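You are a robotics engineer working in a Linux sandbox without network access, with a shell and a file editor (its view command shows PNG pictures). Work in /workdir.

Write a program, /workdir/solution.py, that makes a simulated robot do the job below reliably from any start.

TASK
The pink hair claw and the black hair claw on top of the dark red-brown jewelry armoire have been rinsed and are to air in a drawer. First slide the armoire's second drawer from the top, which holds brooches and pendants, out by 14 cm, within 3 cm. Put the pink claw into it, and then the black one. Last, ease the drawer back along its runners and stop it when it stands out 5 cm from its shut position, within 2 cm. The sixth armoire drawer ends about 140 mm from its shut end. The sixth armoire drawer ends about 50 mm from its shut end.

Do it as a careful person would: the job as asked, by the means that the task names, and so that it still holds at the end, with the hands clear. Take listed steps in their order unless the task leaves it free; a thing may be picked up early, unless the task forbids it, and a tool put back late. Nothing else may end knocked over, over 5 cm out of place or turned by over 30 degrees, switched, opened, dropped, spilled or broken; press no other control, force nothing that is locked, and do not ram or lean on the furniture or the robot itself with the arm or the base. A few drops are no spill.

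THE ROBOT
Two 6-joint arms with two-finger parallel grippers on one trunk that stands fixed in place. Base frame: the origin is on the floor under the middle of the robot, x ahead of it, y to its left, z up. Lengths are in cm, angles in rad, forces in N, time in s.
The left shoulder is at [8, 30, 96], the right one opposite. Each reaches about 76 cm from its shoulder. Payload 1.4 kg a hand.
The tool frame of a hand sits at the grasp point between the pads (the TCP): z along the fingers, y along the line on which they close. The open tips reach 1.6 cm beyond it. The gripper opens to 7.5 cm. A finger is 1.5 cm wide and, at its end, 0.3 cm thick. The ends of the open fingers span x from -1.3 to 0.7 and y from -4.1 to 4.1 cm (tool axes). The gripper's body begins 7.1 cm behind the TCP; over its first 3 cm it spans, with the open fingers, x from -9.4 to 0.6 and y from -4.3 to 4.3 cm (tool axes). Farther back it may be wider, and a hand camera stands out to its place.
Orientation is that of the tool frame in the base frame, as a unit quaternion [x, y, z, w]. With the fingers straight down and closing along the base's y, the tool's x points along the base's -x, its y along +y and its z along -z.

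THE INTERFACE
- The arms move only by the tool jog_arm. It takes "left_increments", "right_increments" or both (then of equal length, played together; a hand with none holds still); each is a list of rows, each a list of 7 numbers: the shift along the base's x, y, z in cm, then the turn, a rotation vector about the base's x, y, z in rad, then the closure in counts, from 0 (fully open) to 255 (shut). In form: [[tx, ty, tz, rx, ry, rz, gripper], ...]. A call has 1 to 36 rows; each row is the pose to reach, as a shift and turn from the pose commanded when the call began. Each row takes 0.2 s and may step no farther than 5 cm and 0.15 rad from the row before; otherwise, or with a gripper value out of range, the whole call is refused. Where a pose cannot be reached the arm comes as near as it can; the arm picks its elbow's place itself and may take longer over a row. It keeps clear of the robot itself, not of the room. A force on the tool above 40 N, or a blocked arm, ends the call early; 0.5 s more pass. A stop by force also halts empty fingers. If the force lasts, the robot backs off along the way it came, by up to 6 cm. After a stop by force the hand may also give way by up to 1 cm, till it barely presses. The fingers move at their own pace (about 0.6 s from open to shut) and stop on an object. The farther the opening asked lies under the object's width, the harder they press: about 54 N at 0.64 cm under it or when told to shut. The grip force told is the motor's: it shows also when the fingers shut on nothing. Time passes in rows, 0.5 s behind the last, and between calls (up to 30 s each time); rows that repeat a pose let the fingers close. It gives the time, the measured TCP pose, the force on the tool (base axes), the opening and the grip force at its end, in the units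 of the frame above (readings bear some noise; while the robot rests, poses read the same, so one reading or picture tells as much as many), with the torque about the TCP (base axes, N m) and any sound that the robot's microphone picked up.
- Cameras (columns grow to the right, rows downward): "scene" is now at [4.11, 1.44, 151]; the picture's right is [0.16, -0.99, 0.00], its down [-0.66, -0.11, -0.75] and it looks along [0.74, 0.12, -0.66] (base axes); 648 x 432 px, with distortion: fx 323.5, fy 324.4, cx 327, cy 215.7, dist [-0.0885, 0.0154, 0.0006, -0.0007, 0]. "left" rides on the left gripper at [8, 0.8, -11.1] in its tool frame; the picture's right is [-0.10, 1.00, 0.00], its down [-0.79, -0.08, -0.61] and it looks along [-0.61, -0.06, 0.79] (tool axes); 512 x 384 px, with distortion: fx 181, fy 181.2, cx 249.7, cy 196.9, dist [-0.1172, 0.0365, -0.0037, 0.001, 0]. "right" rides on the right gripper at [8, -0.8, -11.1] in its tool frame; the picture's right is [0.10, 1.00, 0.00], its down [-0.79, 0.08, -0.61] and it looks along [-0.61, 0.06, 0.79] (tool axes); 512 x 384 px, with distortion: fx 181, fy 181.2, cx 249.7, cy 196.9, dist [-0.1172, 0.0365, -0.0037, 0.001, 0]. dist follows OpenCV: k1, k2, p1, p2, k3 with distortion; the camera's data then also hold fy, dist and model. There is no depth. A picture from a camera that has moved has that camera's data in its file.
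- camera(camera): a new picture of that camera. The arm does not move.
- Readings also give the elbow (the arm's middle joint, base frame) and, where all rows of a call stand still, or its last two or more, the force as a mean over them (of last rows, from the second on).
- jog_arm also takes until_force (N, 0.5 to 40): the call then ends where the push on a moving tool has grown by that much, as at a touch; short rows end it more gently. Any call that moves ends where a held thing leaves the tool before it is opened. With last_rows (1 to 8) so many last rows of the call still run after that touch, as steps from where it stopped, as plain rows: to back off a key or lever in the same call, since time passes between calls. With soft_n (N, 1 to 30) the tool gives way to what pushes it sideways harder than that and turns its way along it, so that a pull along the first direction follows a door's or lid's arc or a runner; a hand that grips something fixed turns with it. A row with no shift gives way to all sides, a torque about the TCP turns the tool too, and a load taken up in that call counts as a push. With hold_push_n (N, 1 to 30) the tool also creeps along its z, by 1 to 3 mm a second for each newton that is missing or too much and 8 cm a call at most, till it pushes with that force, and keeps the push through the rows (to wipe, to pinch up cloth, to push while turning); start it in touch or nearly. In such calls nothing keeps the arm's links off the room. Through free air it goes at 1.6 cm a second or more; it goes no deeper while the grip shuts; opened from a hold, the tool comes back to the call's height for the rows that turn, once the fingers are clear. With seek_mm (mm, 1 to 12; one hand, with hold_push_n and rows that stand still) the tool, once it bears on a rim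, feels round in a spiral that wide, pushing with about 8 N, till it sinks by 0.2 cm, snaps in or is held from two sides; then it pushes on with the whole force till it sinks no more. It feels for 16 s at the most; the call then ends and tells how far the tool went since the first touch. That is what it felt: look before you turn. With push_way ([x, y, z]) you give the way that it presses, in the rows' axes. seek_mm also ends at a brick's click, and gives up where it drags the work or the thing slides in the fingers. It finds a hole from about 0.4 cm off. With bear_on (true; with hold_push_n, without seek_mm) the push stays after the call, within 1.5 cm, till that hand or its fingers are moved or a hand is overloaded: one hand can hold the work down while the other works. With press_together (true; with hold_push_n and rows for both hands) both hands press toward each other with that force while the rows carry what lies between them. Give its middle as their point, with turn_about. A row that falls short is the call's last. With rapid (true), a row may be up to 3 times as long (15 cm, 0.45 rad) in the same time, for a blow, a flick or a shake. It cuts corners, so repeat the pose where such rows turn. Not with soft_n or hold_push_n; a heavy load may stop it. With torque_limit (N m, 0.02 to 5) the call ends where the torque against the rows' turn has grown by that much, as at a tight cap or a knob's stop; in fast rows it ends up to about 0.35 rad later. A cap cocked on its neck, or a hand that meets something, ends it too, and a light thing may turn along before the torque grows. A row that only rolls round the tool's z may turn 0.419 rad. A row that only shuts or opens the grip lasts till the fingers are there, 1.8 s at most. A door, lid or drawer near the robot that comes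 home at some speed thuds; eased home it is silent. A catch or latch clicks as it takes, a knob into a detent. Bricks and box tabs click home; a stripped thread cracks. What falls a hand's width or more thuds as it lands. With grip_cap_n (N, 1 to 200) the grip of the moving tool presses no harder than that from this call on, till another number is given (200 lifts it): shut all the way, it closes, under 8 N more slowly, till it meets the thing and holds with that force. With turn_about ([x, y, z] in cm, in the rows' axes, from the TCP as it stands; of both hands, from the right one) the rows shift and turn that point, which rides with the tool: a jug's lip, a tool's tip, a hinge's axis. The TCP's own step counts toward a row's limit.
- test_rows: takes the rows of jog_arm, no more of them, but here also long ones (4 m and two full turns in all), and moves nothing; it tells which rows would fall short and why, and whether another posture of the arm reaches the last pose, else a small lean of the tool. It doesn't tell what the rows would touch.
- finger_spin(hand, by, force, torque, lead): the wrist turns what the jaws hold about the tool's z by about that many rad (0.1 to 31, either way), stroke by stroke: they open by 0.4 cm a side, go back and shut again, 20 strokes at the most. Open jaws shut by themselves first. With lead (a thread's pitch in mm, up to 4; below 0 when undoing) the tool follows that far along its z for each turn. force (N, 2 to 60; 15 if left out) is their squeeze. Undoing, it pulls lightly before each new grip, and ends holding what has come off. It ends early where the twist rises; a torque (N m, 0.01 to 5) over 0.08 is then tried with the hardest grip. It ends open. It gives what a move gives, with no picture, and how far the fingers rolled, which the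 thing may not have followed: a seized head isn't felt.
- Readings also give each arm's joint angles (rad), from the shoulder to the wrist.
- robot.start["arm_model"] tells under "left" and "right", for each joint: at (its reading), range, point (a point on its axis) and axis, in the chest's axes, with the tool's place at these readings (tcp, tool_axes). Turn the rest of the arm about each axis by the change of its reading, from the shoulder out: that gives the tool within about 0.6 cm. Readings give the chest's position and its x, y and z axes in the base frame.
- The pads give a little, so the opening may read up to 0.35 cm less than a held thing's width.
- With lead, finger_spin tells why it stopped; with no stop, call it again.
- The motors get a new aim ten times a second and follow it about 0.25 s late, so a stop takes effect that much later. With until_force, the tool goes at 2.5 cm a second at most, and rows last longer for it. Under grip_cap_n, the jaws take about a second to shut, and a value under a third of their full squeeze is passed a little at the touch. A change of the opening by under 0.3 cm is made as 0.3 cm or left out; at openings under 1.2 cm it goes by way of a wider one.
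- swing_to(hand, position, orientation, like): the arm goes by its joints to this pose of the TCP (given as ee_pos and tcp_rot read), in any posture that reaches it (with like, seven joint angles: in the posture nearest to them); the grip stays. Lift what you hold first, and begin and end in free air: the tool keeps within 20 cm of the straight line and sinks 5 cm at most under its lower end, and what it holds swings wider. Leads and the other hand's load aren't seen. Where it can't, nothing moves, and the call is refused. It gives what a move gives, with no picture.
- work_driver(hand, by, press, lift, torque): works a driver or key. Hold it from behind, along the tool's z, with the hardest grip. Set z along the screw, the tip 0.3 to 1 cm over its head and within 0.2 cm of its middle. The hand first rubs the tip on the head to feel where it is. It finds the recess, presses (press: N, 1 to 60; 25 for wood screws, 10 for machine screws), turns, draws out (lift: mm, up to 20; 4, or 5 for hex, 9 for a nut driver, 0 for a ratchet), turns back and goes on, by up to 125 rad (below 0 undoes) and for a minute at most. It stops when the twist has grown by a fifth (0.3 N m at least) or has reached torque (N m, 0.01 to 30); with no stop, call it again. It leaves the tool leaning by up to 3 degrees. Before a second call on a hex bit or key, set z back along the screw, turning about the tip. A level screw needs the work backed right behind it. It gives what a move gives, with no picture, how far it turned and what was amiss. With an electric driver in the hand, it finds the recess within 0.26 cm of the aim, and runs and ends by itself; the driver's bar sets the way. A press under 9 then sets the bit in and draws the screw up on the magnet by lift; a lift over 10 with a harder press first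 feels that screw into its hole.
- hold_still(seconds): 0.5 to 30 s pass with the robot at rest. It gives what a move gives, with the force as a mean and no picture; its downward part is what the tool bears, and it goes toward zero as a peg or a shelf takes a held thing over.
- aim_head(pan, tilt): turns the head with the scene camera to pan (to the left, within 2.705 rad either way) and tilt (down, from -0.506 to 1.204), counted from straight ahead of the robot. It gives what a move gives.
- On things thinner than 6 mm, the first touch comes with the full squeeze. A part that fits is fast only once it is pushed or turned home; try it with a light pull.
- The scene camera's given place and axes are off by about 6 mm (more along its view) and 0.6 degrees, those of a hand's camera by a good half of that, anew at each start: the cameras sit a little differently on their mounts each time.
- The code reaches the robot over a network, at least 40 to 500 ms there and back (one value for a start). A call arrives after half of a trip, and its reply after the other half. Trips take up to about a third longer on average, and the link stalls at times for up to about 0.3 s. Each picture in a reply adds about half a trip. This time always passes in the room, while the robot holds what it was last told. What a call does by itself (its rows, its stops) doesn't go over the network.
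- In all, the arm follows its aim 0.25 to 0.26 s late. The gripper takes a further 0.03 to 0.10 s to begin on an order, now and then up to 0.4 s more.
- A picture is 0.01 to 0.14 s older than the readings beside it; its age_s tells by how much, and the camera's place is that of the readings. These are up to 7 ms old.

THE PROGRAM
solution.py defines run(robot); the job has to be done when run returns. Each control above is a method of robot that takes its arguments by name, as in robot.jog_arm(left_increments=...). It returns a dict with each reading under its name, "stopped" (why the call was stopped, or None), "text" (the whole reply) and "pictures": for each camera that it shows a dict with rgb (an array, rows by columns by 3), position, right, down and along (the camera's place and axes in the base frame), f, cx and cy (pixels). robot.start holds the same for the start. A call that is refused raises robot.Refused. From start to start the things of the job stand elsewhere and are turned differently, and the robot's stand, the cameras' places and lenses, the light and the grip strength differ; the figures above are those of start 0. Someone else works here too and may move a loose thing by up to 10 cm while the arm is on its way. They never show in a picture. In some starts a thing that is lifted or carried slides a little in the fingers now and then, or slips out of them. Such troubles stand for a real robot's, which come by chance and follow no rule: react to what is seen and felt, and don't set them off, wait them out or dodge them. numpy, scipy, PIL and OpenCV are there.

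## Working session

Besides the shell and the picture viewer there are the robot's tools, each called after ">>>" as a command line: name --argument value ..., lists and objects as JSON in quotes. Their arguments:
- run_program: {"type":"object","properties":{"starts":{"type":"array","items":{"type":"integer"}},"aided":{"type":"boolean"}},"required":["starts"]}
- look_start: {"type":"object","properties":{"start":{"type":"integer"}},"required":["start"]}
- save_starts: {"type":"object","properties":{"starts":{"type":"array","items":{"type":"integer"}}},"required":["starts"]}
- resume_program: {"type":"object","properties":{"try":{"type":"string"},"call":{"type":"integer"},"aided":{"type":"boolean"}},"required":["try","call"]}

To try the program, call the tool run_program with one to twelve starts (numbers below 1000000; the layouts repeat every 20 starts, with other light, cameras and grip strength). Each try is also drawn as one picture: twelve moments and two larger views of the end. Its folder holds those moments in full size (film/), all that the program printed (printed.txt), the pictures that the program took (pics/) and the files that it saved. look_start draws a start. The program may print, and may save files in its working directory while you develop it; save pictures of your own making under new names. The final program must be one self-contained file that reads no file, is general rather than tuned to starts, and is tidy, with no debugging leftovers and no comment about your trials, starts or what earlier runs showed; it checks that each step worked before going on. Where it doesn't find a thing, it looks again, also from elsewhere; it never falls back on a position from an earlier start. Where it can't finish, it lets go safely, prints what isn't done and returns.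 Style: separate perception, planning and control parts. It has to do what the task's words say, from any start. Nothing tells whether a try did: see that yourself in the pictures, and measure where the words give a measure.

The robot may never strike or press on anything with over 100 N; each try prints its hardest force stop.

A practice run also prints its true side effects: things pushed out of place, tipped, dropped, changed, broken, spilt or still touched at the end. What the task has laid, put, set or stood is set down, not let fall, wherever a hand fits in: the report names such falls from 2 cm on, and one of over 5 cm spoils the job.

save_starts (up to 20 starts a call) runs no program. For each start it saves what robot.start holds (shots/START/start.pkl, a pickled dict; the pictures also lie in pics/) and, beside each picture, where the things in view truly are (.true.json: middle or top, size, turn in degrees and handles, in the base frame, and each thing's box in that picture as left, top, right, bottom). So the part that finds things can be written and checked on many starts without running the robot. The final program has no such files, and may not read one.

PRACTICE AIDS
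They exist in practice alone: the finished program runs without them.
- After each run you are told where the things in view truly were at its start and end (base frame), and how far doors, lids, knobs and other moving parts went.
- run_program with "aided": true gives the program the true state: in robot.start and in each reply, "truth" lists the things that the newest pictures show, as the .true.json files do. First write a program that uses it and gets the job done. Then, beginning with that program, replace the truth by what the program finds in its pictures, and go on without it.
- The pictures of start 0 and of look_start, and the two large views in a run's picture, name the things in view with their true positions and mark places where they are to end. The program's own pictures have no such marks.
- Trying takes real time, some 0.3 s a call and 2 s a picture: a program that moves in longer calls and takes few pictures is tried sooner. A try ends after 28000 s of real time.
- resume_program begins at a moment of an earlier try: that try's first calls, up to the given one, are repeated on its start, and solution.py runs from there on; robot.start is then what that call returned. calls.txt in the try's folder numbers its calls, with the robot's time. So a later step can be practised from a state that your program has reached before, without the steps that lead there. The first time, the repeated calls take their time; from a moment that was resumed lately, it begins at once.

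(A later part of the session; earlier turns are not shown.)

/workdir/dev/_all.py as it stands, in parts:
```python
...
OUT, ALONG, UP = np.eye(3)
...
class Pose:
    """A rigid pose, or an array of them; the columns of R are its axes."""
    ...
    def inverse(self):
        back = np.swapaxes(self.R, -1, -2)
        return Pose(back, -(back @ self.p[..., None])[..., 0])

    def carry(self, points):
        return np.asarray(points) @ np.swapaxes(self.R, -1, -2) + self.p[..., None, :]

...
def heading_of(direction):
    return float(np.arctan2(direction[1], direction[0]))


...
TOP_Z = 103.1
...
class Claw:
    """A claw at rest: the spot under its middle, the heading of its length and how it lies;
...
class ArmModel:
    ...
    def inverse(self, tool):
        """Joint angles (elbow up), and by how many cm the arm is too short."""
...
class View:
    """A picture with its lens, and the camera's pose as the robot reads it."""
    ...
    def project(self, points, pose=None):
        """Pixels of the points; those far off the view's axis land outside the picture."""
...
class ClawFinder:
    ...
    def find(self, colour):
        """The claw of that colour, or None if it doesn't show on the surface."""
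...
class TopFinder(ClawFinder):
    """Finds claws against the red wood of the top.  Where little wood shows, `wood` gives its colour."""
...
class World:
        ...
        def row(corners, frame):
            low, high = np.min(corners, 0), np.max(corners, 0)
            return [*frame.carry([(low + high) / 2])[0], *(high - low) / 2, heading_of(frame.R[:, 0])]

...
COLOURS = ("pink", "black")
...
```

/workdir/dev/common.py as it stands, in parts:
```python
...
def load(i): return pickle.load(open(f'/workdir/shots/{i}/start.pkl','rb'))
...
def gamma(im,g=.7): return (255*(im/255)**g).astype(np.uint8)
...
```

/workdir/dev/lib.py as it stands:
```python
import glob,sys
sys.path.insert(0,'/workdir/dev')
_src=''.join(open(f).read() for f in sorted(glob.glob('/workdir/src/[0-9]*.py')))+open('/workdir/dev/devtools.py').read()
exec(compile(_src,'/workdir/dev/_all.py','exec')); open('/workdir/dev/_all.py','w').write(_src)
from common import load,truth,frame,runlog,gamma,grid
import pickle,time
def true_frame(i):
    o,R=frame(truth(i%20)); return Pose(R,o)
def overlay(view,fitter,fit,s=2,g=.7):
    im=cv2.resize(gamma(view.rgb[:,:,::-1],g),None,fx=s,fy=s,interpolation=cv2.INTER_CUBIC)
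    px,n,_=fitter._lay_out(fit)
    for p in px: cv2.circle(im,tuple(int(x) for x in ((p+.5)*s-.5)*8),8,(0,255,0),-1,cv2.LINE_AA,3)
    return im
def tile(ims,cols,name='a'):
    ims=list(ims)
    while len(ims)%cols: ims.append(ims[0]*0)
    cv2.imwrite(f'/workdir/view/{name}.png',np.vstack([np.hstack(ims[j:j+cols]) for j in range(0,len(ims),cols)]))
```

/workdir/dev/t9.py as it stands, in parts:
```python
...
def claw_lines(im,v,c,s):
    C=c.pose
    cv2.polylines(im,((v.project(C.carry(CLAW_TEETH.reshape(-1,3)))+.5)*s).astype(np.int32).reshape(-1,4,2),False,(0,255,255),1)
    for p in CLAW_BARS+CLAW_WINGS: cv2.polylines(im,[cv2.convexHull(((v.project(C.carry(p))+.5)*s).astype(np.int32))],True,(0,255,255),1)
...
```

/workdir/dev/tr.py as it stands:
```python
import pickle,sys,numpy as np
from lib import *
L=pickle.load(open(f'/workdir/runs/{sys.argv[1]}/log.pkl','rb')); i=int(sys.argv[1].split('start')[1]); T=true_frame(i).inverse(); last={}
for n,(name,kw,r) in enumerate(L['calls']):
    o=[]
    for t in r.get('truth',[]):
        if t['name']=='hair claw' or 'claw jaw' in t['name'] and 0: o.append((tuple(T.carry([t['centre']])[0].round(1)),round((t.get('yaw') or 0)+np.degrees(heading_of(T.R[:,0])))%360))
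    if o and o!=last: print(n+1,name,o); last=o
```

```bash
cd /workdir/dev; export OMP_NUM_THREADS=1 OPENBLAS_NUM_THREADS=1; cat t10.py; cat t15.py; cat ../src/44_claws.py
```

```text
from t9 import *
ims=[]
for run,calls in eval(sys.argv[1]):
    L=pickle.load(open(f'/workdir/runs/{run}/log.pkl','rb'))
    for c in calls:
        ks=[k for k in L['kept'] if k['call']==c-1]; k=ks[-1]; v=kept_view(L,k)
        o=k['opening'] if 'opening' in k else ks[0]['fit']['opening']
        f=TrayFinder(v,o); p=panels(v,f,2.2)
        m=v.project(np.array([[3.,0,TRAY_Z+2]]))[0]*2.2
        ims+=[cv2.getRectSubPix(x,(700,400),tuple(map(float,m))) for x in p]
tile(ims,2); print('\n'.join(LINES))
from t9 import *
ims=[]
for run,calls in eval(sys.argv[1]):
    L=pickle.load(open(f'/workdir/runs/{run}/log.pkl','rb'))
    k0=[k for k in L['kept'] if k['kind']=='scene'][0]; wood=TopFinder(kept_view(L,k0)).wood
    for c in calls:
        k=[k for k in L['kept'] if k['call']==c-1 and k['kind']=='claw'][-1]; v=kept_view(L,k); claw=Claw(**k['claw'])
        f=TopFinder(v,wood); s=2.5; col=k['colour']
        im=cv2.resize(gamma(v.rgb[:,:,::-1],.8),None,fx=s,fy=s); claw2=f.refine(col,claw,1.5)
        e=np.dstack([f.maps[col][...,0]+.4*f.maps[col][...,1],f.maps[col][...,1]*.25,0*v.light]); e=cv2.resize((e*255).clip(0,255).astype(np.uint8),None,fx=s,fy=s)
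        claw_lines(e,v,claw2,s); m=v.project(claw.spot[None]+1.5*UP)[0]*s
        print(run,c,col,'eye',v.pose.p.round(1),'claw',claw.spot.round(1),'match',round(claw2.match,2),round(claw2.shown,2),'wood',wood.round(2),f.wood.round(2))
        ims+=[cv2.getRectSubPix(x,(400,300),tuple(map(float,m))) for x in (im,e)]
tile(ims,4)


class ClawFinder:
    """Finds claws on a level surface by laying their outline on maps of evidence for each colour.

    Evidence runs from 0 (something else) to 1 (the claw); `known` marks where it counts.
    Each kind of surface sets the match that is enough, and the odds of the ways a claw may rest."""
    PIXELS_PER_CM = 12
    ENOUGH_MATCH = {}
    REST_ODDS = {}

    def __init__(self, view, low, high, evidence, known):
        self.view, self.low, self.high = view, np.array(low), np.array(high)
        self.maps = {colour: (np.dstack([values - 0.4, np.ones_like(values)]) * known[colour][..., None])
                     .astype(np.float32) for colour, values in evidence.items()}

    def _cover(self, colour, poses):
        """For each pose, within the claw's outline: the summed evidence, the known area, the area."""
        view = self.view
        pixels = view.project(poses.carry(np.vstack([*CLAW_BARS, *CLAW_WINGS, *CLAW_TEETH])))
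        corner = np.clip(pixels.min((0, 1)), -50, view.size).astype(int) - 4
        size = np.clip(pixels.max((0, 1)), corner + 1, view.size + 50).astype(int) - corner + 8
        scale = view.focal[0] / max(3.0, (poses.p.mean(0) - view.pose.p) @ view.pose.R[:, 2])
        zoom = self.PIXELS_PER_CM / scale
        patch = cv2.warpAffine(self.maps[colour], np.c_[np.eye(2), -corner] * zoom, (size * zoom).astype(int))
        results = []
        for points in ((pixels - corner) * zoom).round().astype(np.int32):
            mask = np.zeros(patch.shape[:2], np.uint8)
            for slab in points[:32].reshape(4, 8, 2):
                cv2.fillConvexPoly(mask, cv2.convexHull(slab), 1)
            cv2.polylines(mask, points[32:].reshape(-1, 4, 2), False, 1, int(TOOTH_THICKNESS * self.PIXELS_PER_CM))
            results.append(np.r_[cv2.mean(patch, mask)[:2], 1] * max(1, cv2.countNonZero(mask)))
        return np.transpose(results) / self.PIXELS_PER_CM ** 2

    def _rated(self, colour, claw):
        (total,), (known,), (area,) = self._cover(colour, claw.pose[None])
        return replace(claw, match=total / max(known, 0.5 * area) / 0.6, shown=known / area), total

    def _fit(self, colour, spot, rest):
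        def cost(rows):
            return -self._cover(colour, level_pose(spot + rows * [1, 1, 0], rows[:, 2]) @ CLAW_RESTS[rest])[0]

        half_turns = 1 if rest in ("upright", "upside down") else 2
        best, _ = minimise(cost, (-2.5, -2.5, -0.4), (2.5, 2.5, half_turns * np.pi + 0.4), 70, 9)
        return self._rated(colour, Claw(spot + best * [1, 1, 0], best[2], rest))

    def _likely_spots(self, colour, count):
        us, vs = (np.arange(low - 5, high + 5, 0.5) for low, high in zip(self.low[:2], self.high[:2]))
        places = lattice(us, vs, [self.low[2]]).reshape(len(us), len(vs), 3)
        pixels = self.view.project(places + 1.6 * UP)
        chart = sample(self.maps[colour], pixels)[..., 0] * self.view.shows(pixels)
        chart = cv2.GaussianBlur(chart, (0, 0), 2.5) - 0.3 * cv2.GaussianBlur(chart + 0.4, (0, 0), 9)
        chart[np.any((places < self.low) | (places > self.high), -1)] = -1
        for _ in range(count):
            row, column = np.unravel_index(chart.argmax(), chart.shape)
            if chart[row, column] > -0.05:
                yield places[row, column]
            cv2.circle(chart, (int(column), int(row)), 12, -1, -1)

    def find(self, colour):
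        """The claw of that colour, or None if it doesn't show on the surface."""
        found = []
        for spot in self._likely_spots(colour, 2):
            fits = [self._fit(colour, spot, rest) for rest in self.REST_ODDS]
            note("   rests", [(f[0].rest[-5:], round(f[1], 1), round(f[0].match, 2)) for f in fits])  # dev
            found.append(max(fits, key=lambda fit: fit[1] * abs(fit[0].match) * self.REST_ODDS[fit[0].rest])[0])
        best = max(found, key=lambda claw: claw.match, default=None)
        note("  found", colour, [(c.spot.round(1), round(c.yaw, 2), c.rest, round(c.match, 2), round(c.shown, 2)) for c in found])  # dev
        return best if best and best.match > self.ENOUGH_MATCH[colour] else None

    def refine(self, colour, claw, reach):
        """The claw, moved by up to `reach` cm (also in height) to where this view has it."""
        sight = unit(claw.spot + CLAW_MIDDLE - self.view.pose.p)

        def cost(rows):
            poses = level_pose(claw.spot + rows[:, :3], claw.yaw + rows[:, 3]) @ CLAW_RESTS[claw.rest]
            doubt = 0.02 * dot(rows[:, :2], rows[:, :2]) + 0.12 * (rows[:, :3] @ sight) ** 2 + 0.2 * rows[:, 3] ** 2
            return doubt * (1.6 / reach) ** 2 + 0.1 * rows[:, 2] ** 2 - self._cover(colour, poses)[0] / area

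        area = self._cover(colour, claw.pose[None])[2, 0]
        bounds = np.array([reach, reach, 1.0, 0.25 * reach])
        best, _ = minimise(cost, -bounds, bounds, 60, 10, [np.zeros(4)])
        return self._rated(colour, Claw(claw.spot + best[:3], claw.yaw + best[3], claw.rest))[0]


class TopFinder(ClawFinder):
    """Finds claws against the red wood of the top.  Where little wood shows, `wood` gives its colour."""
    ENOUGH_MATCH = {"pink": 0.6, "black": 0.45}
    REST_ODDS = {"upright": 1.0, "on its side": 0.7, "upside down": 0.6}

    def __init__(self, view, wood=None):
        on_top = view.region(np.c_[RIM, np.full(len(RIM), TOP_Z)])
        unhidden = view.hidden == 0
        channels = np.stack([view.light, view.red, view.blue], -1)
        bare = on_top & unhidden & (view.red > 0.35)
        self.wood = np.median(channels[bare], 0) if wood is None or bare.sum() > 200 else wood
        light, red, blue = np.moveaxis(channels - self.wood, -1, 0)
        pink = ramp(blue + 0.38 * red, 0.08, 0.2) * ramp(light, -1.2, -0.6)
        dark = ramp(-red - 0.35 * light, 0.17, 0.47) * (1 - pink) * ramp(blue, -0.1, 0.05)
        glare = ramp(-red, 0.38, 0.5) * ramp(blue, 0.05, 0.15)
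        black = np.where(on_top, np.maximum(dark, 0.7 * glare), 0.8 * dark)
        telling = on_top | (dark < 0.4)
        if view.pose.p[2] < TOP_Z + 15:  # from low down, claws stand against what lies behind the top
            rim = resample(np.c_[RIM, np.full(len(RIM), TOP_Z)], 1.0)[0]
            telling |= view.hull(np.vstack([rim, rim + 5 * UP]))
        super().__init__(view, (-36, -22, TOP_Z), (-1.5, 22, TOP_Z), {"pink": pink, "black": black},
                         {"pink": unhidden, "black": unhidden & telling})


class TrayFinder(ClawFinder):
    """Finds claws and trinkets against the pink velvet of the open drawer."""
    ENOUGH_MATCH = {"pink": 0.2, "black": 0.25}
    REST_ODDS = {"upright": 1.0, "on its side": 0.85, "upside down": 0.75, "on its end": 0.75, "leaning": 0.75}

    def __init__(self, view, opening):
        front, rim_z = opening + FRONT_BACK, FRONTS[DRAWER][1]
        mouth = lattice((FRONT_MIDDLE, front), (-TRAY_HALF, TRAY_HALF), [rim_z])[[0, 1, 3, 2, 0]]
        lid = np.c_[lid_outline(), np.full(len(RIM), RIM_Z)]
        inside = view.region(mouth) & ~view.region(lid) & ~view.hull(lattice(*np.transpose(TOP_KNOB_BOX)))
        inside &= view.hidden == 0
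        smooth = np.log(cv2.GaussianBlur(view.rgb, (0, 0), 0.9) + 3)
        channels = np.dstack([view.light, smooth[..., ::2] - smooth[..., 1:2]])
        light, red, blue = np.moveaxis(channels - (np.median(channels[inside], 0) if inside.any() else 0), -1, 0)
        claw_pixels = 2 * int(4 * view.focal[0] / max(10.0, view.pose.p[2] - TRAY_Z)) + 1
        velvet_light = cv2.medianBlur(np.uint8(np.clip(128 + 40 * light * inside, 0, 255)), claw_pixels) / 40 - 3.2
        shade = np.minimum(velvet_light - light, 0.9)
        pink = ramp(blue, 0.015, 0.06) * ramp(blue, 0.26, 0.18) * ramp(np.abs(red), 0.3, 0.2) * ramp(light, -1.1, -0.7)
        black = ramp(0.2 * shade - red, 0.11, 0.27) * ramp(np.abs(blue), 0.25, 0.15) * ramp(shade, -0.4, 0)
        self.odd = inside & (np.hypot(red, blue) > 0.18) & (light > -1.0)
        super().__init__(view, (-7, 1.5 - TRAY_HALF, TRAY_Z), (front - 1.5, TRAY_HALF - 1.5, TRAY_Z),
                         {"pink": pink, "black": black}, {"pink": inside, "black": inside})

    def trinkets(self):
        """Places (u, v) on the drawer's floor that something other than velvet takes up."""
        us, vs = np.arange(self.low[0], self.high[0] + 1.5, 0.3), np.arange(self.low[1], self.high[1], 0.3)
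        places = lattice(us, vs, [TRAY_Z + 0.4]).reshape(len(us), len(vs), 3)
        pixels = self.view.project(places)
        chart = (sample(self.odd.astype(np.uint8), pixels) > 0) & self.view.shows(pixels)
        return places[cv2.morphologyEx(chart.astype(np.uint8), cv2.MORPH_OPEN, np.ones((3, 3))) > 0, :2]
```

```bash
cd /workdir/dev; export OMP_NUM_THREADS=1 OPENBLAS_NUM_THREADS=1; cat t9.py; python3 t15.py "[('023_start816',(29,31,49,54)),('023_start207',(27,29))]"; python3 tr.py 023_start816 | head -8
```

```text
from lib import *
from show import *
def fit_pic(pic,L,side,gap,opening):
    loc=Locator(L['start']); loc.discover(loc.scene_view(L['start']['pictures']['scene'],{s:read_tool(L['start'],s) for s in SIDES}))
    v=loc.hand_view(pic,side,gap); o=loc.fit_hand_view(v,side,opening,.3); return v,o
def claw_lines(im,v,c,s):
    C=c.pose
    cv2.polylines(im,((v.project(C.carry(CLAW_TEETH.reshape(-1,3)))+.5)*s).astype(np.int32).reshape(-1,4,2),False,(0,255,255),1)
    for p in CLAW_BARS+CLAW_WINGS: cv2.polylines(im,[cv2.convexHull(((v.project(C.carry(p))+.5)*s).astype(np.int32))],True,(0,255,255),1)
def panels(v,f,s=1.5):
    im=cv2.resize(v.rgb[:,:,::-1].astype(np.uint8),None,fx=s,fy=s)
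    for c in COLOURS:
        k=f.find(c)
        if k: claw_lines(im,v,k,s)
    if hasattr(f,'trinkets'):
        for p in v.project(np.c_[f.trinkets(),np.full(len(f.trinkets()),TRAY_Z+.4)]) if len(f.trinkets()) else []: cv2.circle(im,tuple((p*s).astype(int)),1,(0,255,0))
    e=np.dstack([f.maps['black'][...,0]+.4*f.maps['black'][...,1],f.maps['pink'][...,1]*.25,f.maps['pink'][...,0]+.4*f.maps['pink'][...,1]])
    return [im,cv2.resize((e*255).clip(0,255).astype(np.uint8),None,fx=s,fy=s)]
if __name__=='__main__':
    import json
    L=pickle.load(open('/workdir/runs/008_start13/log.pkl','rb'))
    f='/workdir/runs/009_start13/pics/051_right'
    pic=json.load(open(f+'.json')); pic['rgb']=cv2.imread(f+'.png')[:,:,::-1]
    v,o=fit_pic(pic,L,'right',0,15.2); print(o)
    ims=panels(v,TrayFinder(v,o))
    L=pickle.load(open('/workdir/runs/008_start10/log.pkl','rb'))
    k=[k for k in L['kept'] if k['call']==70][0]; v=kept_view(L,k)
    ims+=panels(v,TrayFinder(v,15.7))
    tile(ims,2); print('\n'.join(LINES))
023_start816 29 pink eye [  7.3 -21.5 111.3] claw [-10.5 -17.4 102.4] match 0.55 1.0 wood [ 4.49  0.61 -0.26] [ 4.6   0.52 -0.22]
023_start816 31 pink eye [  6.9 -11.4 110.4] claw [-10.5 -17.2 102.8] match 0.66 1.0 wood [ 4.49  0.61 -0.26] [ 4.4   0.53 -0.22]
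023_start816 49 pink eye [  6.  -23.1 110.8] claw [-12.5 -18.4 102.7] match 0.6 1.0 wood [ 4.49  0.61 -0.26] [ 4.47  0.53 -0.23]
023_start816 54 pink eye [  7.  -22.4 112.4] claw [-12.8 -18.4 102.7] match 0.52 1.0 wood [ 4.49  0.61 -0.26] [ 4.38  0.54 -0.23]
023_start207 27 pink eye [ 11.3 -25.  113.3] claw [ -8.3 -18.9 103.1] match 0.88 1.0 wood [ 4.55  0.61 -0.25] [ 4.71  0.54 -0.24]
023_start207 29 pink eye [ 10.7 -20.4 111.1] claw [ -8.2 -18.8 103.1] match 0.89 1.0 wood [ 4.55  0.61 -0.25] [ 4.64  0.51 -0.24]
1 aim_head [((-11.3, -18.2, 105.2), 154), ((-4.1, -0.5, 105.2), 235)]
41 jog_arm [((-13.5, -18.9, 105.3), 190), ((-4.1, -0.5, 105.2), 235)]
42 jog_arm [((-13.5, -18.9, 105.2), 190), ((-4.1, -0.5, 105.2), 235)]
61 jog_arm [((-15.1, -18.4, 105.2), 168), ((-4.1, -0.5, 105.2), 235)]
62 jog_arm [((-14.9, -18.4, 107.9), 168), ((-4.1, -0.5, 105.2), 235)]
63 jog_arm [((5.1, 5.6, 98.5), 169), ((-4.5, 0.0, 105.2), 239)]
65 jog_arm [((2.4, 4.7, 93.1), 170), ((-4.5, 0.0, 105.2), 239)]
67 jog_arm [((-0.3, 3.8, 88.6), 170), ((-4.5, 0.0, 105.2), 239)]
```

View /workdir/view/a.png

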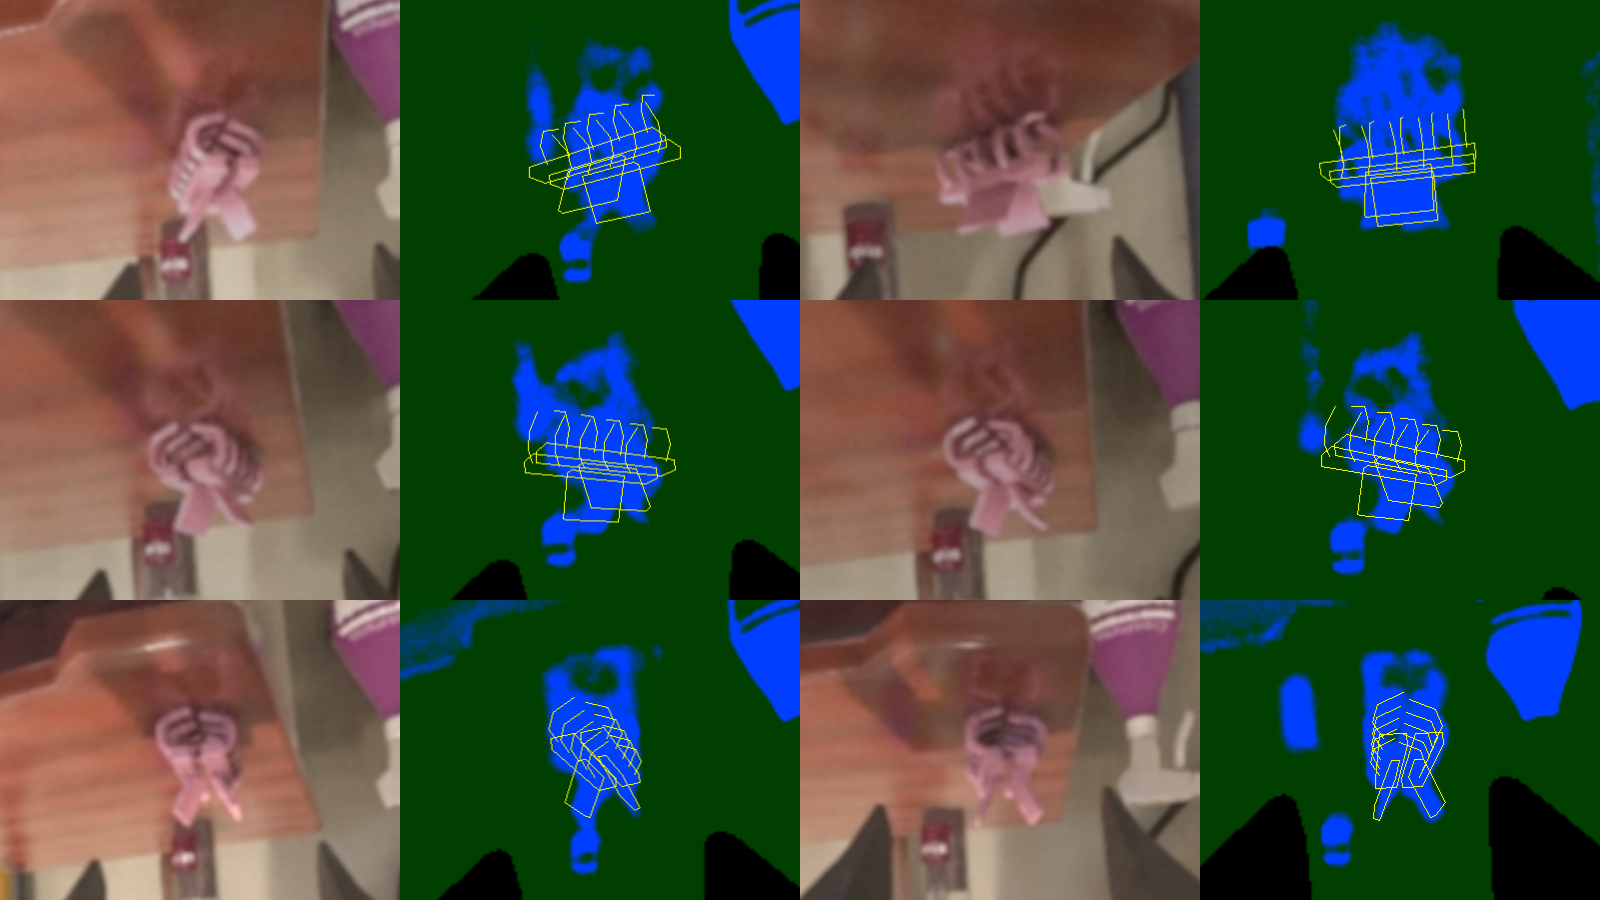

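```bash
cd /workdir/dev; export OMP_NUM_THREADS=1 OPENBLAS_NUM_THREADS=1; cat lib.py; cat show.py | head -40; ls; ls ../shots | tr '\n' ' '; sed -n 1,140p ../src/40_vision.py
```

```text
import glob,sys
sys.path.insert(0,'/workdir/dev')
_src=''.join(open(f).read() for f in sorted(glob.glob('/workdir/src/[0-9]*.py')))+open('/workdir/dev/devtools.py').read()
exec(compile(_src,'/workdir/dev/_all.py','exec')); open('/workdir/dev/_all.py','w').write(_src)
from common import load,truth,frame,runlog,gamma,grid
import pickle,time
def true_frame(i):
    o,R=frame(truth(i%20)); return Pose(R,o)
def overlay(view,fitter,fit,s=2,g=.7):
    im=cv2.resize(gamma(view.rgb[:,:,::-1],g),None,fx=s,fy=s,interpolation=cv2.INTER_CUBIC)
    px,n,_=fitter._lay_out(fit)
    for p in px: cv2.circle(im,tuple(int(x) for x in ((p+.5)*s-.5)*8),8,(0,255,0),-1,cv2.LINE_AA,3)
    return im
def tile(ims,cols,name='a'):
    ims=list(ims)
    while len(ims)%cols: ims.append(ims[0]*0)
    cv2.imwrite(f'/workdir/view/{name}.png',np.vstack([np.hstack(ims[j:j+cols]) for j in range(0,len(ims),cols)]))
from lib import *
def runfile(n): return pickle.load(open(glob.glob(f'/workdir/runs/{int(n):03d}*')[0]+'/log.pkl','rb'))
def kept_view(L,k):
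    pic=list(L['calls'][k['call']][2]['pictures'].values())[0]; v=View(pic); v.pose=Pose(*k['pose'])
    v.hidden=np.unpackbits(k['hidden'])[:v.hidden.size].reshape(v.hidden.shape); return v
def draw(L,call,s=1.5,g=.75):
    ks=[k for k in L['kept'] if k['call']==call-1]
    if not ks: return cv2.resize(gamma(list(L['calls'][call-1][2]['pictures'].values())[0]['rgb'][:,:,::-1],g),(int(512*s),int(384*s)))
    k=ks[0]; v=kept_view(L,k)
    if k['fit']: im=overlay(v,EdgeFitter(v,armoire_edges(),sight_blockers),Fit(v.pose,k['fit']['opening'],None),s,g)
    else: im=cv2.resize(gamma(v.rgb[:,:,::-1],g),None,fx=s,fy=s)
    for k2 in ks:
        if 'claw' in k2:
            v.pose=Pose(*k2['pose']); C=Claw(**k2['claw']).pose
            cv2.polylines(im,((v.project(C.carry(CLAW_TEETH.reshape(-1,3)))+.5)*s).astype(np.int32).reshape(-1,4,2),False,(0,255,255),1)
            for p in CLAW_BARS+CLAW_WINGS: cv2.polylines(im,[cv2.convexHull(((v.project(C.carry(p))+.5)*s).astype(np.int32))],True,(0,255,255),1)
    for c in cv2.findContours(v.hidden,cv2.RETR_LIST,cv2.CHAIN_APPROX_SIMPLE)[0]: cv2.polylines(im,[(c*s).astype(np.int32)],True,(255,100,0),1)
    if k['kind']=='scene':
        c=(v.project(np.array([[-5,0,97.]]))[0]*s).astype(int); im=cv2.resize(cv2.getRectSubPix(im,(int(300*s),int(225*s)),tuple(map(float,c))),(int(512*s),int(384*s)))
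    cv2.putText(im,str(call),(3,18),0,.6,(0,255,255),2); return im
if __name__=='__main__':
    L=runfile(sys.argv[1]); calls=eval(sys.argv[2]); cols=int(sys.argv[3]) if len(sys.argv)>3 else 2
    tile([draw(L,c,1.5 if cols==2 else 1.) for c in calls],cols)
_all.py
ba.py
ba0.py
ba2.py
cl.py
common.py
data.py
devtools.py
fake.py
g1.py
g2.py
g3.py
gt.py
head.py
kin.py
lib.py
lint.py
mont.py
mont2.py
n.sh
p1.py
p2.py
pics.py
prof.py
r1.py
reach.py
resume.py
s1.py
show.py
sub.py
sum.py
t1.py
t10.py
t11.py
t12.py
t13.py
t14.py
t15.py
t16.py
t17.py
t2.py
t3.py
t4.py
t5.py
t6.py
t7.py
t8.py
t9.py
tab.py
tr.py
v1.py
v2.py
v3.py
v4.py
v5.py
v6.py
0 1 10 11 12 13 14 15 16 17 18 19 2 3 4 5 6 7 8 9 
# ---------------------------------------------------------------- perception

class View:
    """A picture with its lens, and the camera's pose as the robot reads it."""
    BINS = 8

    def __init__(self, picture):
        self.rgb = np.asarray(picture["rgb"], np.float32)
        self.size = np.array(self.rgb.shape[1::-1])
        axes = np.column_stack([picture[name] for name in ("right", "down", "along")])
        self.read_pose = Pose(turn(turn_vector(axes)), np.array(picture["position"], float))
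        self.focal = np.array([picture["f"], picture.get("fy", picture["f"])])
        self.centre = np.array([picture["cx"], picture["cy"]])
        self.lens = np.array(picture.get("dist", np.zeros(5)), float)
        self.pose = None
        self.hidden = np.zeros(self.rgb.shape[:2], np.uint8)
        smooth = np.log(cv2.GaussianBlur(self.rgb, (0, 0), 0.6) + 10)
        self.light = smooth.mean(-1)
        self.red = smooth[..., 0] - smooth[..., 1]
        self.blue = smooth[..., 2] - smooth[..., 1]
        self.strength = self._edge_strength()

    def _edge_strength(self):
        """For each direction, how clearly an edge with that normal shows (0 to 1)."""
        y, x = np.mgrid[-5:6, -5:6]
        maps = []
        for angle in np.arange(self.BINS) * np.pi / self.BINS:
            across, along = x * np.cos(angle) + y * np.sin(angle), y * np.cos(angle) - x * np.sin(angle)
            kernel = across * np.exp(-across ** 2 / 1.1 - along ** 2 / 9)
            kernel = (kernel / np.sum(kernel * across)).astype(np.float32)
            slope = np.hypot(cv2.filter2D(self.light, -1, kernel) / 0.07,
                             cv2.filter2D(self.red, -1, kernel) / 0.04)
            maps.append(slope / (1 + slope))
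        return np.array(maps)

    def project(self, points, pose=None):
        """Pixels of the points; those far off the view's axis land outside the picture."""
        pose = pose or self.pose
        local = (points - pose.p[..., None, :]) @ pose.R
        flat = local[..., :2] / np.maximum(local[..., 2:], 0.05)
        flat *= np.minimum(1, 2.6 / np.maximum(np.linalg.norm(flat, axis=-1, keepdims=True), 1e-9))
        x, y = flat[..., 0], flat[..., 1]
        k1, k2, p1, p2, k3 = self.lens
        r2 = x * x + y * y
        gain = 1 + r2 * (k1 + r2 * (k2 + r2 * k3))
        bent = np.stack([x * gain + 2 * p1 * x * y + p2 * (r2 + 2 * x * x),
                         y * gain + p1 * (r2 + 2 * y * y) + 2 * p2 * x * y], -1)
        return bent * self.focal + self.centre

    def shows(self, pixels, border=3):
        """Which pixels lie in the picture and are not hidden by the robot."""
        column, row = np.moveaxis(np.clip(pixels, 0, self.size - 1).round().astype(int), -1, 0)
        inside = np.all((pixels >= border) & (pixels < self.size - border), -1)
        return inside & (self.hidden[row, column] == 0)

    def region(self, outline):
        """The pixels within a closed polyline."""
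        mask = np.zeros_like(self.hidden)
        cv2.fillPoly(mask, [self.project(resample(outline, 0.5)[0]).round().astype(np.int32)], 1)
        return mask > 0

    def hull(self, corners):
        """The pixels that a small convex body covers."""
        mask = np.zeros_like(self.hidden)
        cv2.fillConvexPoly(mask, cv2.convexHull(self.project(corners).round().astype(np.int32)), 1)
        return mask > 0

    def hide(self, hulls, pose, margin):
        """Mark convex bodies, widened by a margin in pixels, as hiding what is behind them."""
        for corners in hulls:
            outline = cv2.convexHull(self.project(corners, pose).round().astype(np.int32))
            cv2.fillConvexPoly(self.hidden, outline, 1)
            cv2.polylines(self.hidden, [outline], True, 1, 2 * margin + 1)


def sample(image, pixels):
    """Interpolated values of an image at an (n, m, 2) array of pixels."""
    return cv2.remap(image, pixels.astype(np.float32), None, cv2.INTER_LINEAR,
                     borderMode=cv2.BORDER_REPLICATE)


def sight_is_blocked(eye, points, boxes):
    rays = (points - eye)[:, None, :]
    cuts = (boxes[:, None] - eye).transpose(2, 1, 0, 3) / np.where(np.abs(rays) < 1e-9, 1e-9, rays)
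    enter, leave = cuts.min(0).max(-1), cuts.max(0).min(-1)
    return np.any((enter < leave) & (enter < 1) & (leave > 0), -1)


@dataclass
class Fit:
    """A camera's pose and the drawer's opening, with their covariance (shift, turn, opening)."""
    pose: Pose
    opening: float
    cover: np.ndarray
    support: float = 0.0
    count: int = 0

    def nudged(self, step):
        return replace(self, pose=self.pose.nudged(step), opening=self.opening + step[6])

    def step_to(self, other):
        return np.r_[self.pose.step_to(other.pose), other.opening - self.opening]


class EdgeFitter:
    """Finds a camera's pose by laying a model's edges on those of its picture."""
    SPACING = 4

    def __init__(self, view, edges, blockers=None):
        self.view, self.edges, self.blockers = view, edges, blockers
        self.random = np.random.default_rng(0)
        self.stack = view.strength.reshape(-1, view.size[0])

    def _lay_out(self, fit):
        """Pixels and normals of the visible edge points, and how the pixels move with the fit."""
        edges, view = self.edges, self.view
        points = edges.points + np.outer(edges.slides, OUT) * fit.opening
        graze = unit(np.cross(points - fit.pose.p, edges.tangents))
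        points = points + graze * (edges.radius * np.sign(dot(graze, edges.outward)))[:, None]
        pixels = view.project(points, fit.pose)
        run = view.project(points + 0.01 * edges.tangents, fit.pose) - pixels
        length = np.cumsum(np.linalg.norm(run, axis=1)) * Edges.STEP / 0.01
        seen = view.shows(pixels) & (np.diff(length // self.SPACING, prepend=0) > 0)
        if self.blockers:
            seen[seen] = ~sight_is_blocked(fit.pose.p, points[seen], self.blockers(fit.opening))
        points, pixels, run = points[seen], pixels[seen], unit(run[seen])
        moved = view.project(points, fit.pose.nudged(1e-4 * np.eye(6)))
        slid = view.project(points + 1e-4 * np.outer(edges.slides[seen], OUT), fit.pose)
        motion = (np.concatenate([moved, slid[None]]) - pixels) / 1e-4
        return pixels, np.c_[-run[:, 1], run[:, 0]], motion

    def _look_up(self, stack, pixels, normals):
        bins = np.round(np.arctan2(normals[:, 1], normals[:, 0]) / np.pi * View.BINS) % View.BINS
        pixels = np.clip(pixels, 0, self.view.size - 1) + np.outer(bins, (0, self.view.size[1]))
        return sample(stack, pixels)

    def _contrast(self, blur):
        """Edge strength, blurred, above that of its surroundings."""
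        maps = [cv2.GaussianBlur(m, (0, 0), blur) - cv2.blur(m, (int(6 * blur) + 9,) * 2)
```

```bash
cd /workdir/dev; export OMP_NUM_THREADS=1 OPENBLAS_NUM_THREADS=1; nproc; cat t16.py | head -30; cat > d1.py <<'E'
# dataset of views of claws on the top, with truth
from show import *
D=[]
for d in sorted(glob.glob('/workdir/runs/0[12]*')):
    run=d.split('/')[-1]
    if int(run[:3])<16 or run.startswith(('017','022')): continue
    try: L=pickle.load(open(d+'/log.pkl','rb'))
    except Exception: continue
    if 'truth' not in L['start']: continue
    i=int(run.split('start')[1]); T=true_frame(i).inverse(); N=open(d+'/notes.txt').read().splitlines()
    def claws(r):
        return [(T.carry([t['centre']])[0],np.radians(t.get('yaw') or 0)+heading_of(T.R[:,0]),t) for t in r.get('truth',[]) if t['name']=='hair claw']
    first=claws(L['start'])
    seen=set()
    for k in L['kept']:
        r=L['calls'][k['call']][2]; cl=[c for c in claws(r) if c[0][2]>104.5 and c[0][2]<106]
        if k['kind']=='scene' and any(l.startswith(f"[{k['call']+1}]") and 'found' in l for l in N) and cl and k['call'] not in seen:
            seen.add(k['call']); D.append(dict(run=run,kind='scene',k=k,pic=r['pictures']['scene'],claws=cl))
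        if k['kind']=='claw' and k['claw']['spot'][2]>100:
            D.append(dict(run=run,kind='claw',k=k,pic=list(r['pictures'].values())[0],claws=cl))
print(len(D),sum(d['kind']=='scene' for d in D)); print(D[0]['claws'])
pickle.dump(D,open('/workdir/dev/D.pkl','wb'))
E
python3 d1.py
```

```text
1
from t9 import *
import glob
from multiprocessing import Pool
def one(d):
    out=[]
    try: L=pickle.load(open(d+'/log.pkl','rb'))
    except Exception: return out
    i=int(d.split('start')[1]); T=true_frame(i).inverse()
    for k in L['kept']:
        if k['kind']!='tray': continue
        v=kept_view(L,k); f=TrayFinder(v,k['opening']); f.ENOUGH_MATCH={'pink':-9,'black':-9}
        tr=L['calls'][k['call']][2].get('truth',[])
        for c in COLOURS:
            jaw=[T.carry([t['centre']])[0] for t in tr if t['name'].startswith(c+' hair claw')]
            jaw=[j for j in jaw if 83<j[2]<92]
            s=f.find(c)
            near=bool(s and jaw and np.linalg.norm(s.spot[:2]-jaw[0][:2])<3.5)
            out.append((c,'hit' if near else 'MISS' if jaw else 'none',round(s.match,2) if s else None,d.split('/')[-1],k['call']+1))
    return out
if __name__=='__main__':
    R=sum(Pool(4).map(one,sorted(sum((glob.glob(f'/workdir/runs/{p}*') for p in sys.argv[1:]),[]))),[])
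    for c in COLOURS:
        for kind in ('hit','MISS','none'):
            r=[x for x in R if x[:2]==(c,kind)]; n=len(r); r=[x[2:] for x in r if x[2] is not None or kind=='MISS']
            r.sort(key=lambda x:(x[0] or -9)*(1 if kind=='hit' else -1)); print(c,kind,n,r[:7])
385 133
[(array([ -7.03, -13.4 , 105.2 ]), -5.183627878423159, {'name': 'hair claw', 'centre': [71.1, 8.5, 105.2], 'size': [6.0, 1.5, 4.3], 'yaw': -158.0, 'tilt': 0, 'foot_top_z': [103.1, 107.4]}), (array([ -3.52,   7.41, 105.2 ]), -4.241150082346221, {'name': 'hair claw', 'centre': [54.8, -4.9, 105.2], 'size': [6.0, 1.5, 4.3], 'yaw': -104.0, 'tilt': 0, 'foot_top_z': [103.1, 107.4]})]
```

```bash
cd /workdir/dev; export OMP_NUM_THREADS=1 OPENBLAS_NUM_THREADS=1; python3 - <<'E'
import pickle
L=pickle.load(open('/workdir/runs/023_start816/log.pkl','rb'))
for t in L['start']['truth']:
    if 'claw' in t['name']: print(t)
print([t['name'] for t in L['start']['truth']])
E
```

```text
{'name': 'hair claw', 'centre': [63.2, 36.3, 105.2], 'size': [6.0, 1.5, 4.3], 'yaw': -22.0, 'tilt': 0, 'foot_top_z': [103.1, 107.4]}
{'name': 'hair claw', 'centre': [57.3, 18.2, 105.2], 'size': [6.0, 1.5, 4.3], 'yaw': 59.0, 'tilt': 0, 'foot_top_z': [103.1, 107.4]}
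{'name': 'black hair claw jaw', 'centre': [58.7, 17.4, 104.4], 'handles': [[59.0, 17.2, 107.0]], 'moves': 'turns', 'axis': [-0.52, -0.86, 0.0], 'pivot': [58.0, 17.8, 105.5], 'now': -0.0, 'shut_open': [0.0, 45.0]}
['sixth armoire drawer', 'hair claw', 'hair claw', 'face wash tube', 'deodorant stick cap', 'green bubble bath bottle flip top', 'round hairbrush', 'deodorant stick', 'bubble bath bottle', 'scrunchie', 'shower caddy', 'body mist bottle cap', 'scrunchie', 'black hair claw jaw', 'glass dish', 'body mist bottle']
```

```bash
cd /workdir/dev; export OMP_NUM_THREADS=1 OPENBLAS_NUM_THREADS=1; cat > d2.py <<'E'
from t9 import *
D=pickle.load(open('/workdir/dev/D.pkl','rb'))
def dview(d):
    v=View(d['pic']); k=d['k']; v.pose=Pose(*k['pose']); v.hidden=np.unpackbits(k['hidden'])[:v.hidden.size].reshape(v.hidden.shape); return v
def true_claws(d):
    return [Claw(np.r_[c[:2]-0.8*np.array([-np.sin(y),np.cos(y)]),TOP_Z],y) for c,y,_ in d['claws']]
def dyaw(a,b): return np.degrees((a-b+np.pi/2)%np.pi-np.pi/2)
FIRST={}
for d in D:
    if d['kind']=='scene' and len(d['claws'])==2: FIRST.setdefault(d['run'],d)
if __name__=='__main__':
    R=[]
    for run,d in FIRST.items():
        v=dview(d); f=TopFinder(v); tc=true_claws(d); row=[run]
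        for col in COLOURS:
            c=f.find(col)
            if c is None: row.append(f'{col} NONE'); continue
            t=min(tc,key=lambda t:np.linalg.norm(t.spot-c.spot))
            R.append((col,*(c.spot-t.spot)[:2],dyaw(c.yaw,t.yaw)))
            row.append(f'{col} {(c.spot-t.spot)[:2].round(1)} {dyaw(c.yaw,t.yaw):4.0f} m{c.match:.2f} {c.rest[-5:]}')
        print(*row,sep=' | ')
    for col in COLOURS:
        a=np.array([r[1:] for r in R if r[0]==col]); print(col,'mean',a.mean(0),'rms',np.sqrt((a**2).mean(0)),'max',np.abs(a).max(0))
E
time python3 d2.py
```

```text
016_start2 | pink [-0.1  0.3]   11 m0.94 right | black [-0.   0.4]    0 m0.79 right
016_start4 | pink [-0.5  0. ]   10 m0.93 right | black [-0.3  0.2]    6 m0.62 right
016_start9 | pink [-0.1  0.3]   -6 m0.93 right | black [-0.3  0.1]   10 m0.80 right
018_start20 | pink [-0.5  0.1]   -5 m0.96 right | black [-0.4  0.2]    2 m0.80 right
018_start21 | pink [-0.5 -0. ]  -13 m0.95 right | black [-0.2  0.1]    2 m0.73 right
018_start23 | pink [-0.2  0.2]    2 m0.97 right | black [-0.2  0.2]    3 m0.74 right
018_start24 | pink [-0.5  0.1]    9 m0.94 right | black [-0.1  0.2]    1 m0.59 right
018_start25 | pink [-0.2  0.1]  -11 m0.94 right | black [-0.1  0.1]    4 m0.76 right
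018_start26 | pink [0.  0.2]  -11 m0.92 right | black [-0.2 -0. ]   -5 m0.76 right
019_start27 | pink [-0.1  0.3]  -10 m0.87 right | black [-0.3  0.2]   -5 m0.76 right
019_start28 | pink [-0.1  0.2]   -3 m0.86 right | black [-0.3  0. ]   -0 m0.79 right
019_start31 | pink [-0.1  0.4]    9 m0.94 right | black [-0.1  0.1]   -5 m0.82 right
019_start32 | pink [-0.3  0.1]   -2 m0.98 right | black [0.5 0.4]  -14 m0.82 right
019_start34 | pink [-0.1  0. ]   -8 m0.91 right | black [-0.2  0.1]    6 m0.73 right
019_start41 | pink [-0.5  0.1]  -14 m0.94 right | black [-0.1  0.2]    4 m0.69 right
020_start30 | pink [-0.1  0.2]    4 m0.92 right | black [-0.4  0.2]    2 m0.79 right
020_start33 | pink [-0.3  0.1]   -6 m0.96 right | black [-0.2  0.3]    1 m0.63 right
020_start35 | pink [-0.2  0.3]   -4 m0.93 right | black [-0.3  0.1]   -5 m0.72 right
020_start36 | pink [-0.4  0.1]    4 m0.98 right | black [-0.3  0.1]   -1 m0.75 right
020_start37 | pink [0.  0.3]   10 m0.74 right | black [-0.3  0.1]   -0 m0.79 right
020_start38 | pink [-0.5 -0.2]   -9 m0.94 right | black [-0.   0.1]   -3 m0.62 right
020_start39 | pink [-0.3 -0.1]   10 m0.94 right | black [-0.3  0.4]    1 m0.75 right
021_start113 | pink [-0.2  0.2]    9 m0.93 right | black [-0.2  0.2]    1 m0.69 right
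021_start13 | pink [-0.6  0.1]    8 m0.93 right | black [-0.2  0.3]    1 m0.70 right
021_start207 | pink [-0.2  0.4]   -7 m0.92 right | black [-0.3  0.2]   -4 m0.82 right
021_start342 | pink [-0.1  0.4]    9 m0.91 right | black [-0.2  0.3]    1 m0.84 right
021_start451 | pink [-0.   0.4]    6 m0.93 right | black [-0.   0.2]   -5 m0.86 right
021_start568 | pink [-0.1  0.3]   -3 m0.92 right | black [-0.2 -0. ]    1 m0.74 right
021_start679 | pink [-0.4 -0.1]    9 m0.94 right | black [-0.4  0.4]   -3 m0.79 right
021_start784 | pink [-0.3  0.2]    7 m0.92 right | black [-0.1  0.3]    6 m0.63 right
023_start1058 | pink [-0.4 -0.1]   -8 m0.98 right | black [-0.4  0.1]    2 m0.72 right
023_start1121 | pink [-0.5  0. ]  -12 m0.95 right | black [-0.2  0.1]    6 m0.65 right
023_start1200 | pink [-0.5  0.1]   -1 m0.95 right | black [-0.3  0.2]    3 m0.83 right
023_start1314 | pink [-0.1 -0.1]   -6 m0.91 right | black [-0.1  0.1]    5 m0.74 right
023_start207 | pink [-0.2  0.3]   -8 m0.92 right | black [-0.4  0.1]   -9 m0.82 right
023_start816 | pink [-0.8 -1.2]  -69 m0.98 right | black [-0.4  0.1]   -7 m0.74 right
023_start930 | pink [-0.1  0.2]    4 m0.95 right | black [-0.4  0.2]    4 m0.78 right
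pink mean [-0.26  0.12 -2.56] rms [ 0.33  0.3  13.98] max [ 0.81  1.23 69.48]
black mean [-0.22  0.18  0.14] rms [0.27 0.21 4.72] max [ 0.45  0.39 14.08]
real	0m56.248s
user	0m55.781s
sys	0m0.452s
```

```bash
cd /workdir/dev; export OMP_NUM_THREADS=1 OPENBLAS_NUM_THREADS=1; cat > d3.py <<'E'
from d2 import *
ims=[]; col=sys.argv[2] if len(sys.argv)>2 else 'pink'
for run in eval(sys.argv[1]):
    d=FIRST[run]; v=dview(d); f=TopFinder(v); t=true_claws(d)[COLOURS.index(col)]; s=5
    im=cv2.resize(gamma(v.rgb[:,:,::-1],.8),None,fx=s,fy=s,interpolation=cv2.INTER_CUBIC)
    e=np.dstack([f.maps[col][...,0]+.4*f.maps[col][...,1],f.maps[col][...,1]*.25,0*v.light]); e=cv2.resize((e*255).clip(0,255).astype(np.uint8),None,fx=s,fy=s)
    claw_lines(e,v,t,s); m=v.project(t.spot[None]+1.0*UP)[0]*s
    ims+=[cv2.getRectSubPix(x,(260,260),tuple(map(float,m))) for x in (im,e)]
tile(ims,6)
E
python3 d3.py "['023_start816','020_start36','018_start21','023_start1121','020_start37','016_start2','019_start27','023_start207','020_start39']"
```

```text
(no output)
```

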